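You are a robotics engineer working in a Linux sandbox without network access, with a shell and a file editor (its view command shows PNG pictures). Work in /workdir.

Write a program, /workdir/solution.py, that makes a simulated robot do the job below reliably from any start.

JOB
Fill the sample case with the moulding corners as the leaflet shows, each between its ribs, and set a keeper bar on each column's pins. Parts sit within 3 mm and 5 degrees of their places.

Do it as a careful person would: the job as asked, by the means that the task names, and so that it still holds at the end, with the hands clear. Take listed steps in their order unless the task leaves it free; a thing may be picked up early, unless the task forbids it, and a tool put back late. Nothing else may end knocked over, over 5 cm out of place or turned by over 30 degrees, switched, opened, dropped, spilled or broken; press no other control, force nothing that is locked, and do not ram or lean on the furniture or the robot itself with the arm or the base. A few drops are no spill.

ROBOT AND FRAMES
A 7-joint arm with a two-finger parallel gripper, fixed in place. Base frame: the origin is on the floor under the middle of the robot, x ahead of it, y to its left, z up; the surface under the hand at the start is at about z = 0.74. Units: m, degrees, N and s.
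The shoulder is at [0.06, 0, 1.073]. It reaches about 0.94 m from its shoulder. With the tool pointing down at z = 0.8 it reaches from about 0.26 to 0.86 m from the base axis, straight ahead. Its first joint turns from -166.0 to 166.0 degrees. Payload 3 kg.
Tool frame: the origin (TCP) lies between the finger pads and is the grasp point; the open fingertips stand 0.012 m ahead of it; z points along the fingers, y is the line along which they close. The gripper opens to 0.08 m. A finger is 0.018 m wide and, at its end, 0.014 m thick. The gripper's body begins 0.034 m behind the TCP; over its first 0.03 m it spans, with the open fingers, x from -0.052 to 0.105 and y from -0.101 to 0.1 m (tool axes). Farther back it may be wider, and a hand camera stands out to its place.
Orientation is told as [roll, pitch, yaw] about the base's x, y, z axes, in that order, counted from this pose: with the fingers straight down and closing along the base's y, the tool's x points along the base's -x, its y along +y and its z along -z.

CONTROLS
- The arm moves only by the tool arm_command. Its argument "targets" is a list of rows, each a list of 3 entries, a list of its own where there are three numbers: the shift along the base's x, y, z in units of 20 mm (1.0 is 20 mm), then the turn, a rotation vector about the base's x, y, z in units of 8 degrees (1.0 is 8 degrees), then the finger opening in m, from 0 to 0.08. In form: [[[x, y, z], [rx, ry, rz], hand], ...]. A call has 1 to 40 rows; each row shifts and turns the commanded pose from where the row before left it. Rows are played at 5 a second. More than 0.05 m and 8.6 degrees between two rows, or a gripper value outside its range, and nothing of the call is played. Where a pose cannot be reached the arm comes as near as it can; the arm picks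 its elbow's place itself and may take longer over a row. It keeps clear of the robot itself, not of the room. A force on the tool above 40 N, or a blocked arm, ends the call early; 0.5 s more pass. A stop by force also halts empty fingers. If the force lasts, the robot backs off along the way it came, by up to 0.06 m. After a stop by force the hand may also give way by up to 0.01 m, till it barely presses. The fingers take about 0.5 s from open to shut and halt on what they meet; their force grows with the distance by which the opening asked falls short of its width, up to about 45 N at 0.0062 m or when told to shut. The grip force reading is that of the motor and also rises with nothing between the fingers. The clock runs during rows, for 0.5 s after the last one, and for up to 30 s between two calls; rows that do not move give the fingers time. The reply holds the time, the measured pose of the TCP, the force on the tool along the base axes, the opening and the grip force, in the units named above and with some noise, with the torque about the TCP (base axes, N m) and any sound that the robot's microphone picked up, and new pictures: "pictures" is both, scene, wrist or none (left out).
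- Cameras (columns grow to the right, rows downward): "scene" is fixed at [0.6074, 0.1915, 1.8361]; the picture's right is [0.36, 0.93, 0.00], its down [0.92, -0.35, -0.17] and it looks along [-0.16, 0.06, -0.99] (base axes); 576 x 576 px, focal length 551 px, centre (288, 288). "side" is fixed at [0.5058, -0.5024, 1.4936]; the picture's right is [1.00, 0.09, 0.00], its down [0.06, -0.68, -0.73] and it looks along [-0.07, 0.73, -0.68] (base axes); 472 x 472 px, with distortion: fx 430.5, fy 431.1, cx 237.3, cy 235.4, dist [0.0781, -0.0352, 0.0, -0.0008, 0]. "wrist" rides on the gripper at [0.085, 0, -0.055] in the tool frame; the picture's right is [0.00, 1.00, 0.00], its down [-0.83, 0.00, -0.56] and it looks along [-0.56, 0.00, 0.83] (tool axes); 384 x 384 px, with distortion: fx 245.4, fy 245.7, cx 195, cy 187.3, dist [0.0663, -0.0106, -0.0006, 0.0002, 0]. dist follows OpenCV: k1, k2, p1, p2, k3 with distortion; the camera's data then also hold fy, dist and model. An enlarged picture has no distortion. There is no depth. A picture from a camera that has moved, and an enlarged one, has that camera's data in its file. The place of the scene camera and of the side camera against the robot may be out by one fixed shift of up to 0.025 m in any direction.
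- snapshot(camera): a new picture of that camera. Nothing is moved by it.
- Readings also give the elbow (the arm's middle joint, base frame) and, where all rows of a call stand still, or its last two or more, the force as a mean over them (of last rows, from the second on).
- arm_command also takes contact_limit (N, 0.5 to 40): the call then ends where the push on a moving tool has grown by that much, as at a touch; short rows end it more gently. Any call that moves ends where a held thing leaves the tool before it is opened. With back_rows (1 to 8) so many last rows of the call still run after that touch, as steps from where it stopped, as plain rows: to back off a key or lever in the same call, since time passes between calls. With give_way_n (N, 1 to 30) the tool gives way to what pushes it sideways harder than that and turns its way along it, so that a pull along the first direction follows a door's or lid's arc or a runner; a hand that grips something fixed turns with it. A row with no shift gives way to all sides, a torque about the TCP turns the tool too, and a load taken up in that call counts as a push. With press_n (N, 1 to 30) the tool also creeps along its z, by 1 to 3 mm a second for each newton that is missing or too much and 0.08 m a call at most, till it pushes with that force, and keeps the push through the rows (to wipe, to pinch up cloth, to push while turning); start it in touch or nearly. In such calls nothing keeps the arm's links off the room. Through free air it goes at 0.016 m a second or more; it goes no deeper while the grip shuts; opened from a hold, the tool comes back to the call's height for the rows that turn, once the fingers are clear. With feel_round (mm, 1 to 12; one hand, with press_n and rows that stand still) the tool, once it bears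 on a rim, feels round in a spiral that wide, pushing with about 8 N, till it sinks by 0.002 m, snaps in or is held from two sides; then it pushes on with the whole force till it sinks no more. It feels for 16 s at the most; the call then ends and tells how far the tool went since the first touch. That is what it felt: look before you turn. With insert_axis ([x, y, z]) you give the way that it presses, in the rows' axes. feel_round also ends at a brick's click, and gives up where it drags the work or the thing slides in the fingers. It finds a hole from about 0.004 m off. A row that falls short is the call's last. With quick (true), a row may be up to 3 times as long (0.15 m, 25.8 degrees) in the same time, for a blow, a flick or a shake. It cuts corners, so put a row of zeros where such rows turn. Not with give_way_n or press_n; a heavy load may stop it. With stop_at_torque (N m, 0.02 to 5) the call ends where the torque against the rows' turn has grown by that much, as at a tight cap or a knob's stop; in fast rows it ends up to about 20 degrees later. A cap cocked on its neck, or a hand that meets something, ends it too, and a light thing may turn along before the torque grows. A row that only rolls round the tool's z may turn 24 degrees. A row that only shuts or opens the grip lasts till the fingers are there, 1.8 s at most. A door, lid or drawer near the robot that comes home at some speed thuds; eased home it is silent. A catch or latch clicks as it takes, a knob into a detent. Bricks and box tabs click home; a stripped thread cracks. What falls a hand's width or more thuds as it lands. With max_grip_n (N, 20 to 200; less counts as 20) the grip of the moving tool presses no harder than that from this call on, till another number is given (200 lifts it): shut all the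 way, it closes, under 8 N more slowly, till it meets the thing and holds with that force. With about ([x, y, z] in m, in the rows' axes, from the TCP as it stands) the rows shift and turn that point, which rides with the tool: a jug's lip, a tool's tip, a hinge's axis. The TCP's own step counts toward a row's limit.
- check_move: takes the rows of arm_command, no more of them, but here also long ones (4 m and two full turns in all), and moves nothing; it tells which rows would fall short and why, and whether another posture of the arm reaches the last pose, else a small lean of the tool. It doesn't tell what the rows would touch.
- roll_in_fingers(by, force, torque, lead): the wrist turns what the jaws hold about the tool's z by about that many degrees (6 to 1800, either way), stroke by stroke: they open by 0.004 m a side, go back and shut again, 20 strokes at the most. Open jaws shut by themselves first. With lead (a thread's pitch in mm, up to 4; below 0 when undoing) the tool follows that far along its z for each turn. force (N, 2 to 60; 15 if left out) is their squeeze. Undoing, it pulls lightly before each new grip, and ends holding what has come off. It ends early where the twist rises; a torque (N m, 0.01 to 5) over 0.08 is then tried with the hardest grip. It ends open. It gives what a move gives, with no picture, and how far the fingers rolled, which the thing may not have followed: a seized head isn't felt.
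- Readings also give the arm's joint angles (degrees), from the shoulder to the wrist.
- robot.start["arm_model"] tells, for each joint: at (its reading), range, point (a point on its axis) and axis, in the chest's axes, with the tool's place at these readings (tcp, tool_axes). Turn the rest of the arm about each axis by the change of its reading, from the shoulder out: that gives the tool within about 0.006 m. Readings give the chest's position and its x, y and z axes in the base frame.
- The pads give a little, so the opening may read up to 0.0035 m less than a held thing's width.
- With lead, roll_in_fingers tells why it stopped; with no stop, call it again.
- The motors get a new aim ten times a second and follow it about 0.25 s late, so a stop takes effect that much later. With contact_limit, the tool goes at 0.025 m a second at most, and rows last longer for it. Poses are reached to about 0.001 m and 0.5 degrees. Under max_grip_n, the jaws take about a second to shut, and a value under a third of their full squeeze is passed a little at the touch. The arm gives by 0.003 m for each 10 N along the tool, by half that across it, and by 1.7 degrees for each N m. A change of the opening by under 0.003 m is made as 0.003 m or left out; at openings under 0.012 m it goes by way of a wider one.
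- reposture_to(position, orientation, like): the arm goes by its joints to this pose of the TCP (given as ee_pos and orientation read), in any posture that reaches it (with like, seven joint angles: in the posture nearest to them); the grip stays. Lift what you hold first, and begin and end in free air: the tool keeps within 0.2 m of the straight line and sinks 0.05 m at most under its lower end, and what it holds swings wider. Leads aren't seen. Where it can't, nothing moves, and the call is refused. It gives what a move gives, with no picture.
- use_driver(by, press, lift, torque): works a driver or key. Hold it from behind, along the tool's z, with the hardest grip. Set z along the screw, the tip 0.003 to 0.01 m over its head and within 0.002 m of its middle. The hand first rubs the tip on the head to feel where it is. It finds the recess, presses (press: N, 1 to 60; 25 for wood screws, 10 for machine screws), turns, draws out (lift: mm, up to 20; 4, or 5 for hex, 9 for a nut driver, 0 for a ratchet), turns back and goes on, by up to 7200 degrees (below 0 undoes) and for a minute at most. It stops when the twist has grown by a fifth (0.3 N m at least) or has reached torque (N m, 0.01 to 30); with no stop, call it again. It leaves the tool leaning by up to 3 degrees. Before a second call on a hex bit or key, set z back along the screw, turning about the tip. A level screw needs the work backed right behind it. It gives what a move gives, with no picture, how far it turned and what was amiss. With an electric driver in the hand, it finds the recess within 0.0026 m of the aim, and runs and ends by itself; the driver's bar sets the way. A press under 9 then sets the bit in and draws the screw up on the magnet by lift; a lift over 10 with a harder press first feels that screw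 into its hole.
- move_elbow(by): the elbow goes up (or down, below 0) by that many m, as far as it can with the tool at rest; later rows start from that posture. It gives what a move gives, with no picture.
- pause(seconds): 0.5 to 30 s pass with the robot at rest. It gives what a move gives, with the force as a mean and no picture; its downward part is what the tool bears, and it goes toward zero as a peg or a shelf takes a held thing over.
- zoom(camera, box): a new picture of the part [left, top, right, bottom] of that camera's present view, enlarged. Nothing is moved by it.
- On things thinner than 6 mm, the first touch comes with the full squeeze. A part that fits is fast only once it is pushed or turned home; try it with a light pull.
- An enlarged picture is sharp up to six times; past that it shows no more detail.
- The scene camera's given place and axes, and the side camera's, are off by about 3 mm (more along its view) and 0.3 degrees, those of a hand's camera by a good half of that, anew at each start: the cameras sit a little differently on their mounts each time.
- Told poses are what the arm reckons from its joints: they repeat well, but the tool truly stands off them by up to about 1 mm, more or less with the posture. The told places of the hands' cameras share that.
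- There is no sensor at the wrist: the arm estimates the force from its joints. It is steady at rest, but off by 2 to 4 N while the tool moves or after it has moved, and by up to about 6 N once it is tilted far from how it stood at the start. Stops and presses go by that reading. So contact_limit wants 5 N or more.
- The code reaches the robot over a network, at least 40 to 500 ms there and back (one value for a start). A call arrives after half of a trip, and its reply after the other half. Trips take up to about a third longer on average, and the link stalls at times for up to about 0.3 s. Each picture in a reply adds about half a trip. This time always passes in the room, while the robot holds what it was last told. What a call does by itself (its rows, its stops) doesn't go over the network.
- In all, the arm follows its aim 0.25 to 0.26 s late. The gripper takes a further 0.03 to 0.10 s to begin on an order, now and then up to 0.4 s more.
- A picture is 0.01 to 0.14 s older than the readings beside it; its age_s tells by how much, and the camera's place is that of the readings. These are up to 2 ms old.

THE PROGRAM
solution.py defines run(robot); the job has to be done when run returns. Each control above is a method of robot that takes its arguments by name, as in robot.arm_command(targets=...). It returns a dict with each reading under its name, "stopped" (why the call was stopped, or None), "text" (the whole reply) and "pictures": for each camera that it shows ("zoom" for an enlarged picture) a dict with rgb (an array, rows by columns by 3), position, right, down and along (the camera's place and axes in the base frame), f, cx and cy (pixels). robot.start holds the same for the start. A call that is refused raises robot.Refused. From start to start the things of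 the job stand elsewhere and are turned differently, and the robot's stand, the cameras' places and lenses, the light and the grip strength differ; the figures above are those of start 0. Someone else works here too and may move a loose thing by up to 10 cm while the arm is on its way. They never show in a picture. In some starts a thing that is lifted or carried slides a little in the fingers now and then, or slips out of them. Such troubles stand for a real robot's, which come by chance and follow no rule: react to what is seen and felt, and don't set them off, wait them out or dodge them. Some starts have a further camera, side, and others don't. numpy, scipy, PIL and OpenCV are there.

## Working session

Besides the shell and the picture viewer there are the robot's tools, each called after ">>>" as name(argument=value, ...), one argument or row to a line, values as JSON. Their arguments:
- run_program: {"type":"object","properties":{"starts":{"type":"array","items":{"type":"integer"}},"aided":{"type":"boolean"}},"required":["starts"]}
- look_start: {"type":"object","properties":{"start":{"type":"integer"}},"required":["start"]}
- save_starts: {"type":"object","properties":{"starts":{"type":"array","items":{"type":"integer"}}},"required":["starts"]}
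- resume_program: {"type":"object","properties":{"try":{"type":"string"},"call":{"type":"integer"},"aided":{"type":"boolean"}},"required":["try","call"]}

Start 0 reads:
time: 0.0
ee_pos: [0.2506, 0.4001, 1.0267]
orientation: [0.0, 0.0, 0.0]
force: [0.0, 0.0, 0.0]
moment: [0.0, 0.0, 0.0]
gripper_width: 0.08
grip_force: 0.0
joint angles: [63.7, -14.8, 0.8, 141.9, 0.2, 52.9, 64.4]
elbow: [0.0589, 0.0, 1.4001]
chest position: [-0.0001, -0.0, 1.0732]
chest axes: [[1.0, 0.0, 0.0], [0.0, 1.0, 0.0], [0.0, 0.0, 1.0]]
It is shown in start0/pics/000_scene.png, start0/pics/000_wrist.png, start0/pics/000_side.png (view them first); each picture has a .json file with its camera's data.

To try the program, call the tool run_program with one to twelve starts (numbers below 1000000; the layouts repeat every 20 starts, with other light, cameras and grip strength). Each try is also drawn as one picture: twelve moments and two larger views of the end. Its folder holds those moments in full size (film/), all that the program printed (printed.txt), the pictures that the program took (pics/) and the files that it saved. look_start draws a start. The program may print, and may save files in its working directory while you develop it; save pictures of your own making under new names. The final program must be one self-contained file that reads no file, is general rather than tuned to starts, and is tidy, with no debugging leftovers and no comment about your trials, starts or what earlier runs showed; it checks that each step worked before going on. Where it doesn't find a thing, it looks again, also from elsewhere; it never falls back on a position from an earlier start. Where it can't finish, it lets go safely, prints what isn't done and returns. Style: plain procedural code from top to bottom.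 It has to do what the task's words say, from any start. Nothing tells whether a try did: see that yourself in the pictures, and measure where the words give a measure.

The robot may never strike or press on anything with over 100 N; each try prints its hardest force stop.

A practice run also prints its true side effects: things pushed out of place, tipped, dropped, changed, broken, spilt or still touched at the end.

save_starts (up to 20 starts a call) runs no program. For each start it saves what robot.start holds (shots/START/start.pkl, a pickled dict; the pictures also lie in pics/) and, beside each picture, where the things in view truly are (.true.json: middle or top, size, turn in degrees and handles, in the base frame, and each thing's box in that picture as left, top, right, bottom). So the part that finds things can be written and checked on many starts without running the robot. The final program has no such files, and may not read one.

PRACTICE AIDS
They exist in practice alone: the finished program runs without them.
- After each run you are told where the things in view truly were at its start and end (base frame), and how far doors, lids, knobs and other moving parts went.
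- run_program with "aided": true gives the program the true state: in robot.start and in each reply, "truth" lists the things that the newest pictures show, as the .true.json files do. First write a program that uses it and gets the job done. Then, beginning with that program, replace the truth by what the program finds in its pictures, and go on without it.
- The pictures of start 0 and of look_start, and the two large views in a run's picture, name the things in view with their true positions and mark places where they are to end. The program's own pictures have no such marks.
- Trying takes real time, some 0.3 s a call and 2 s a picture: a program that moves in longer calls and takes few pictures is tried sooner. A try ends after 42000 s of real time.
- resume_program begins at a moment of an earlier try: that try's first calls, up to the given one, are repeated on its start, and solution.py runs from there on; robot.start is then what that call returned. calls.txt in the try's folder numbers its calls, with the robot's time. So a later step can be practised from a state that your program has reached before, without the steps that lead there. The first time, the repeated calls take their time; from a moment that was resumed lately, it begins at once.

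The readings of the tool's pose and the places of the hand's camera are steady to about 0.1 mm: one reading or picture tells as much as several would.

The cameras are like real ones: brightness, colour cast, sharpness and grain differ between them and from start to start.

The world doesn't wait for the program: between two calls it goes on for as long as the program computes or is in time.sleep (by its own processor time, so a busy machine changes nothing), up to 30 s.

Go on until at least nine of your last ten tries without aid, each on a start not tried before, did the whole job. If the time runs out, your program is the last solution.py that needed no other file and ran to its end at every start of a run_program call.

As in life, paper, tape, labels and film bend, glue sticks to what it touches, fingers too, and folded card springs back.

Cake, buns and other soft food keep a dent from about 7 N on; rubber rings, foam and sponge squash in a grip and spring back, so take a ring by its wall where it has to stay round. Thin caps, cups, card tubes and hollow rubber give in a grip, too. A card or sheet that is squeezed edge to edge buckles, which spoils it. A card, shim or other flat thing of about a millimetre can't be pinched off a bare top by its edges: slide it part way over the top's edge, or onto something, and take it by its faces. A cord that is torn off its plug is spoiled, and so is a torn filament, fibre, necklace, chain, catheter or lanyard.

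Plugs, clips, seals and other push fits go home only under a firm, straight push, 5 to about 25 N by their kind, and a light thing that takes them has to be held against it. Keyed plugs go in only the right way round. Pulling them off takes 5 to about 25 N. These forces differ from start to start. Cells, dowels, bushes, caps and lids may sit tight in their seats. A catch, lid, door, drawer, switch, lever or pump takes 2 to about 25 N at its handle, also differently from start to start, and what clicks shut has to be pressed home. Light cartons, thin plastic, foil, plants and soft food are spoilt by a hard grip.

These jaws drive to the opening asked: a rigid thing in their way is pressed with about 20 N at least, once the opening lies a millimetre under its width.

```bash
cd /workdir; ls -laR . | head -50; cat start0/pics/*.json
```

```text
.:
total 16
drwxr-xr-x  4 agent agent 4096 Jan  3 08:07 .
drwxr-xr-x 22 root  root  4096 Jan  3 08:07 ..
drwxr-xr-x  2 agent agent 4096 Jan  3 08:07 pics
drwxr-xr-x  3 agent agent 4096 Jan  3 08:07 start0

./pics:
total 8
drwxr-xr-x 2 agent agent 4096 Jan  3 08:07 .
drwxr-xr-x 4 agent agent 4096 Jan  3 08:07 ..

./start0:
total 12
drwxr-xr-x 3 agent agent 4096 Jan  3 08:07 .
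drwxr-xr-x 4 agent agent 4096 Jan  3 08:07 ..
drwxr-xr-x 2 agent agent 4096 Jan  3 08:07 pics

./start0/pics:
total 1144
drwxr-xr-x 2 agent agent   4096 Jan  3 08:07 .
drwxr-xr-x 3 agent agent   4096 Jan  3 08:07 ..
-rw-r--r-- 1 agent agent    197 Jan  1  1970 000_scene.json
-rw-r--r-- 1 agent agent 523043 Jan  1  1970 000_scene.png
-rw-r--r-- 1 agent agent    274 Jan  1  1970 000_side.json
-rw-r--r-- 1 agent agent 354073 Jan  1  1970 000_side.png
-rw-r--r-- 1 agent agent    269 Jan  1  1970 000_wrist.json
-rw-r--r-- 1 agent agent 267102 Jan  1  1970 000_wrist.png
{"position": [0.6074, 0.1915, 1.8361], "right": [0.3601, 0.9329, 0.0], "down": [0.9195, -0.3549, -0.1688], "along": [-0.1575, 0.0608, -0.9857], "f": 551.4, "cx": 288.0, "cy": 288.0, "age_s": 0.062}{"position": [0.5058, -0.5024, 1.4936], "right": [0.9957, 0.0925, 0.0], "down": [0.0631, -0.6792, -0.7312], "along": [-0.0677, 0.7281, -0.6822], "f": 430.5, "cx": 237.3, "cy": 235.4, "fy": 431.1, "dist": [0.0781, -0.0352, 0.0, -0.0008, 0], "model": "radial", "age_s": 0.052}{"position": [0.1646, 0.4, 1.0808], "right": [0.0012, 1.0, 0.0001], "down": [0.8264, -0.001, 0.563], "along": [0.563, -0.0006, -0.8264], "f": 245.4, "cx": 195.0, "cy": 187.3, "fy": 245.7, "dist": [0.0663, -0.0106, -0.0006, 0.0002, 0], "model": "radial", "age_s": 0.024}
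```

View /workdir/start0/pics/000_scene.png

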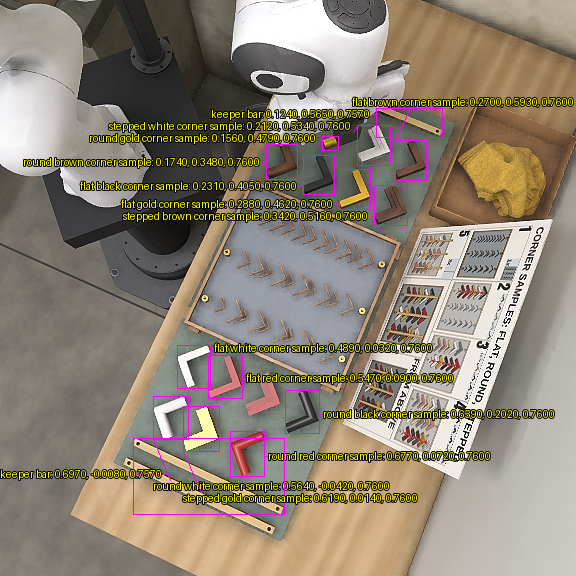

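View /workdir/start0/pics/000_wrist.png

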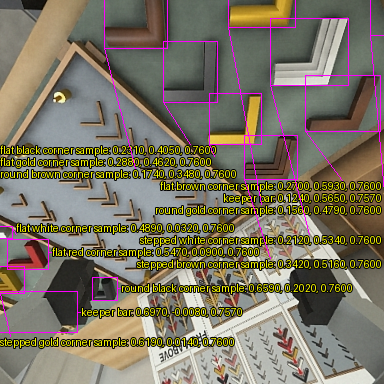

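View /workdir/start0/pics/000_side.png

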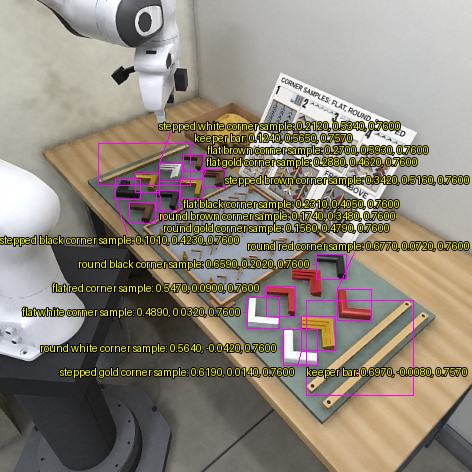

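>>> save_starts(
  starts=[0,1,2,3,4,5,6,7,8,9,10,11,12,13,14,15,16,17,18,19],
)

```text
shots/0: start.pkl, pics/000_scene.true.json, pics/000_wrist.true.json, pics/000_side.true.json
shots/1: start.pkl, pics/000_scene.true.json, pics/000_wrist.true.json, pics/000_side.true.json
shots/2: start.pkl, pics/000_scene.true.json, pics/000_wrist.true.json, pics/000_side.true.json
shots/3: start.pkl, pics/000_scene.true.json, pics/000_wrist.true.json, pics/000_side.true.json
shots/4: start.pkl, pics/000_scene.true.json, pics/000_wrist.true.json, pics/000_side.true.json
shots/5: start.pkl, pics/000_scene.true.json, pics/000_wrist.true.json, pics/000_side.true.json
shots/6: start.pkl, pics/000_scene.true.json, pics/000_wrist.true.json, pics/000_side.true.json
shots/7: start.pkl, pics/000_scene.true.json, pics/000_wrist.true.json, pics/000_side.true.json
shots/8: start.pkl, pics/000_scene.true.json, pics/000_wrist.true.json, pics/000_side.true.json
shots/9: start.pkl, pics/000_scene.true.json, pics/000_wrist.true.json, pics/000_side.true.json
shots/10: start.pkl, pics/000_scene.true.json, pics/000_wrist.true.json, pics/000_side.true.json
shots/11: start.pkl, pics/000_scene.true.json, pics/000_wrist.true.json, pics/000_side.true.json
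shots/12: start.pkl, pics/000_scene.true.json, pics/000_wrist.true.json, pics/000_side.true.json
shots/13: start.pkl, pics/000_scene.true.json, pics/000_wrist.true.json, pics/000_side.true.json
shots/14: start.pkl, pics/000_scene.true.json, pics/000_wrist.true.json, pics/000_side.true.json
shots/15: start.pkl, pics/000_scene.true.json, pics/000_wrist.true.json, pics/000_side.true.json
shots/16: start.pkl, pics/000_scene.true.json, pics/000_wrist.true.json, pics/000_side.true.json
shots/17: start.pkl, pics/000_scene.true.json, pics/000_wrist.true.json, pics/000_side.true.json
shots/18: start.pkl, pics/000_scene.true.json, pics/000_wrist.true.json, pics/000_side.true.json
shots/19: start.pkl, pics/000_scene.true.json, pics/000_wrist.true.json, pics/000_side.true.json
```

```bash
cd /workdir; ls -R shots | head -40; cat shots/0/pics/*scene.true.json; nproc; free -g; python -c "import cv2,scipy,numpy,sys;print(cv2.__version__,scipy.__version__,numpy.__version__,sys.version)"; pip list 2>/dev/null
```

```text
shots:
0
1
10
11
12
13
14
15
16
17
18
19
2
3
4
5
6
7
8
9

shots/0:
pics
start.pkl

shots/0/pics:
000_scene.json
000_scene.png
000_scene.true.json
000_side.json
000_side.png
000_side.true.json
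000_wrist.json
000_wrist.png
000_wrist.true.json

shots/1:
pics
start.pkl
{"time_s": 0.0, "things": [{"name": "flat black corner sample", "centre": [0.231, 0.405, 0.76], "size": [0.088, 0.054, 0.016], "yaw": -45.0, "tilt": 0, "foot_top_z": [0.752, 0.768], "box": [303, 155, 334, 194]}, {"name": "flat white corner sample", "centre": [0.489, 0.032, 0.76], "size": [0.088, 0.054, 0.016], "yaw": 135.0, "tilt": 0, "foot_top_z": [0.752, 0.768], "box": [177, 345, 210, 388]}, {"name": "flat gold corner sample", "centre": [0.288, 0.462, 0.76], "size": [0.088, 0.054, 0.016], "yaw": -45.0, "tilt": 0, "foot_top_z": [0.752, 0.768], "box": [339, 169, 370, 209]}, {"name": "flat red corner sample", "centre": [0.547, 0.09, 0.76], "size": [0.088, 0.054, 0.016], "yaw": -45.0, "tilt": 0, "foot_top_z": [0.752, 0.768], "box": [208, 355, 242, 398]}, {"name": "flat brown corner sample", "centre": [0.27, 0.593, 0.76], "size": [0.088, 0.054, 0.016], "yaw": -45.0, "tilt": 0, "foot_top_z": [0.752, 0.768], "box": [395, 140, 426, 180]}, {"name": "keeper bar", "centre": [0.124, 0.565, 0.757], "size": [0.013, 0.304, 0.01], "yaw": -45.0, "tilt": 0, "foot_top_z": [0.752, 0.762], "box": [376, 108, 442, 137]}, {"name": "round red corner sample", "centre": [0.677, 0.072, 0.76], "size": [0.088, 0.057, 0.017], "yaw": 135.0, "tilt": 0, "foot_top_z": [0.752, 0.769], "box": [230, 431, 264, 476]}, {"name": "round brown corner sample", "centre": [0.174, 0.348, 0.76], "size": [0.088, 0.057, 0.017], "yaw": -45.0, "tilt": 0, "foot_top_z": [0.752, 0.769], "box": [266, 144, 297, 179]}, {"name": "round black corner sample", "centre": [0.659, 0.202, 0.76], "size": [0.088, 0.057, 0.017], "yaw": -45.0, "tilt": 0, "foot_top_z": [0.752, 0.769], "box": [285, 390, 319, 433]}, {"name": "round gold corner sample", "centre": [0.156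, 0.479, 0.76], "size": [0.088, 0.057, 0.017], "yaw": -45.0, "tilt": 0, "foot_top_z": [0.752, 0.769], "box": [322, 136, 338, 150]}, {"name": "round white corner sample", "centre": [0.564, -0.042, 0.76], "size": [0.088, 0.057, 0.017], "yaw": 135.0, "tilt": 0, "foot_top_z": [0.752, 0.769], "box": [153, 396, 188, 439]}, {"name": "keeper bar", "centre": [0.697, -0.008, 0.757], "size": [0.013, 0.304, 0.01], "yaw": -45.0, "tilt": 0, "foot_top_z": [0.752, 0.762], "box": [133, 438, 284, 514]}, {"name": "stepped white corner sample", "centre": [0.212, 0.534, 0.76], "size": [0.088, 0.059, 0.017], "yaw": -45.0, "tilt": 0, "foot_top_z": [0.752, 0.769], "box": [357, 125, 390, 165]}, {"name": "stepped gold corner sample", "centre": [0.619, 0.014, 0.76], "size": [0.088, 0.059, 0.017], "yaw": -45.0, "tilt": 0, "foot_top_z": [0.752, 0.769], "box": [183, 406, 219, 451]}, {"name": "stepped brown corner sample", "centre": [0.342, 0.516, 0.76], "size": [0.088, 0.059, 0.017], "yaw": -45.0, "tilt": 0, "foot_top_z": [0.752, 0.769], "box": [374, 185, 407, 225]}, {"name": "stepped black corner sample", "centre": [0.101, 0.423, 0.76], "size": [0.088, 0.059, 0.017], "yaw": 135.0, "tilt": 0, "foot_top_z": [0.752, 0.769]}]}2
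               total        used        free      shared  buff/cache   available
Mem:               3           0           3           0           0           3
Swap:              0           0           0
4.12.0 1.16.1 2.3.5 3.13.15 (main, Aug  5 2026, 12:25:43) [GCC 15.3.0]
```

```bash
cd /workdir; cat > mont.py <<'E'
import cv2,numpy as np,sys
def mont(files,cols,out,scale=1):
    ims=[cv2.imread(f) if isinstance(f,str) else f for f in files]
    ims=[cv2.resize(i,None,fx=scale,fy=scale,interpolation=cv2.INTER_AREA if scale<1 else cv2.INTER_CUBIC) for i in ims]
    h=max(i.shape[0] for i in ims);w=max(i.shape[1] for i in ims)
    rows=-(-len(ims)//cols)
    M=np.zeros((rows*h,cols*w,3),np.uint8)
    for k,i in enumerate(ims):
        r,c=divmod(k,cols);M[r*h:r*h+i.shape[0],c*w:c*w+i.shape[1]]=i
    cv2.imwrite(out,M)
if __name__=='__main__':
    mont(sys.argv[4:],int(sys.argv[2]),sys.argv[1],float(sys.argv[3]))
E
mkdir -p v; python mont.py v/a.png 3 1 shots/{0,1,2,3,4,5}/pics/000_scene.png;python mont.py v/b.png 3 1 shots/{6,7,8,9,10,11}/pics/000_scene.png;python mont.py v/c.png 3 1 shots/{12,13,14,15,16,17,18,19}/pics/000_scene.png
python -c "
import pickle
d=pickle.load(open('shots/0/start.pkl','rb'))
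for k,v in d.items():
    if k!='pictures': print(k,v)
for k,v in d['pictures'].items(): print(k,{a:b for a,b in v.items() if a!='rgb'})
"
```

```text
stopped None
text time: 0.0
ee_pos: [0.2506, 0.4001, 1.0267]
orientation: [0.0, 0.0, 0.0]
force: [0.0, 0.0, 0.0]
moment: [0.0, 0.0, 0.0]
gripper_width: 0.08
grip_force: 0.0
joint angles: [63.7, -14.8, 0.8, 141.9, 0.2, 52.9, 64.4]
elbow: [0.0589, 0.0, 1.4001]
chest position: [-0.0001, -0.0, 1.0732]
chest axes: [[1.0, 0.0, 0.0], [0.0, 1.0, 0.0], [0.0, 0.0, 1.0]]
time 0.0
ee_pos [0.2506, 0.4001, 1.0267]
orientation [0.0, 0.0, 0.0]
force [0.0, 0.0, 0.0]
moment [0.0, 0.0, 0.0]
gripper_width 0.08
grip_force 0.0
joint angles [63.7, -14.8, 0.8, 141.9, 0.2, 52.9, 64.4]
elbow [0.0589, 0.0, 1.4001]
chest position [-0.0001, -0.0, 1.0732]
chest axes [[1.0, 0.0, 0.0], [0.0, 1.0, 0.0], [0.0, 0.0, 1.0]]
arm_model {'at': [63.71, -14.78, 0.82, 141.9, 0.25, 52.92, 64.38], 'range': [[-164.0, 164.0], [-99.0, 99.0], [-164.0, 164.0], [6.0, 174.0], [-164.0, 164.0], [-33.0, 179.0], [-209.0, 119.0]], 'point': [[0.06, 0.0, 0.0], [0.06, 0.0, 0.0], [0.0243, -0.0723, 0.3055], [0.0586, -0.0003, 0.3266], [0.2124, 0.3208, 0.1607], [0.2124, 0.3208, 0.1607], [0.2505, 0.4001, 0.0536]], 'axis': [[0.0, 0.0, 1.0], [-0.8965, 0.443, 0.0], [-0.113, -0.2288, 0.9669], [-0.9026, 0.4305, -0.0036], [0.3453, 0.7188, -0.6034], [-0.9015, 0.4329, -0.0002], [0.0, -0.0006, -1.0]], 'slides': [False, False, False, False, False, False, False], 'tcp': [0.2505, 0.4, -0.0464], 'tool_axes': [[-1.0, 0.0005, 0.0], [0.0005, 1.0, -0.0006], [0.0, -0.0006, -1.0]]}
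scene {'position': array([0.6074, 0.1915, 1.8361]), 'right': array([0.3601, 0.9329, 0.    ]), 'down': array([ 0.9195, -0.3549, -0.1688]), 'along': array([-0.1575,  0.0608, -0.9857]), 'f': 551.4, 'cx': 288.0, 'cy': 288.0, 'age_s': 0.062}
wrist {'position': array([0.1646, 0.4   , 1.0808]), 'right': array([1.2e-03, 1.0e+00, 1.0e-04]), 'down': array([ 0.8264, -0.001 ,  0.563 ]), 'along': array([ 5.630e-01, -6.000e-04, -8.264e-01]), 'f': 245.4, 'cx': 195.0, 'cy': 187.3, 'fy': 245.7, 'dist': array([ 0.0663, -0.0106, -0.0006,  0.0002,  0.    ]), 'model': 'radial', 'age_s': 0.024}
side {'position': array([ 0.5058, -0.5024,  1.4936]), 'right': array([0.9957, 0.0925, 0.    ]), 'down': array([ 0.0631, -0.6792, -0.7312]), 'along': array([-0.0677,  0.7281, -0.6822]), 'f': 430.5, 'cx': 237.3, 'cy': 235.4, 'fy': 431.1, 'dist': array([ 0.0781, -0.0352,  0.    , -0.0008,  0.    ]), 'model': 'radial', 'age_s': 0.052}
```

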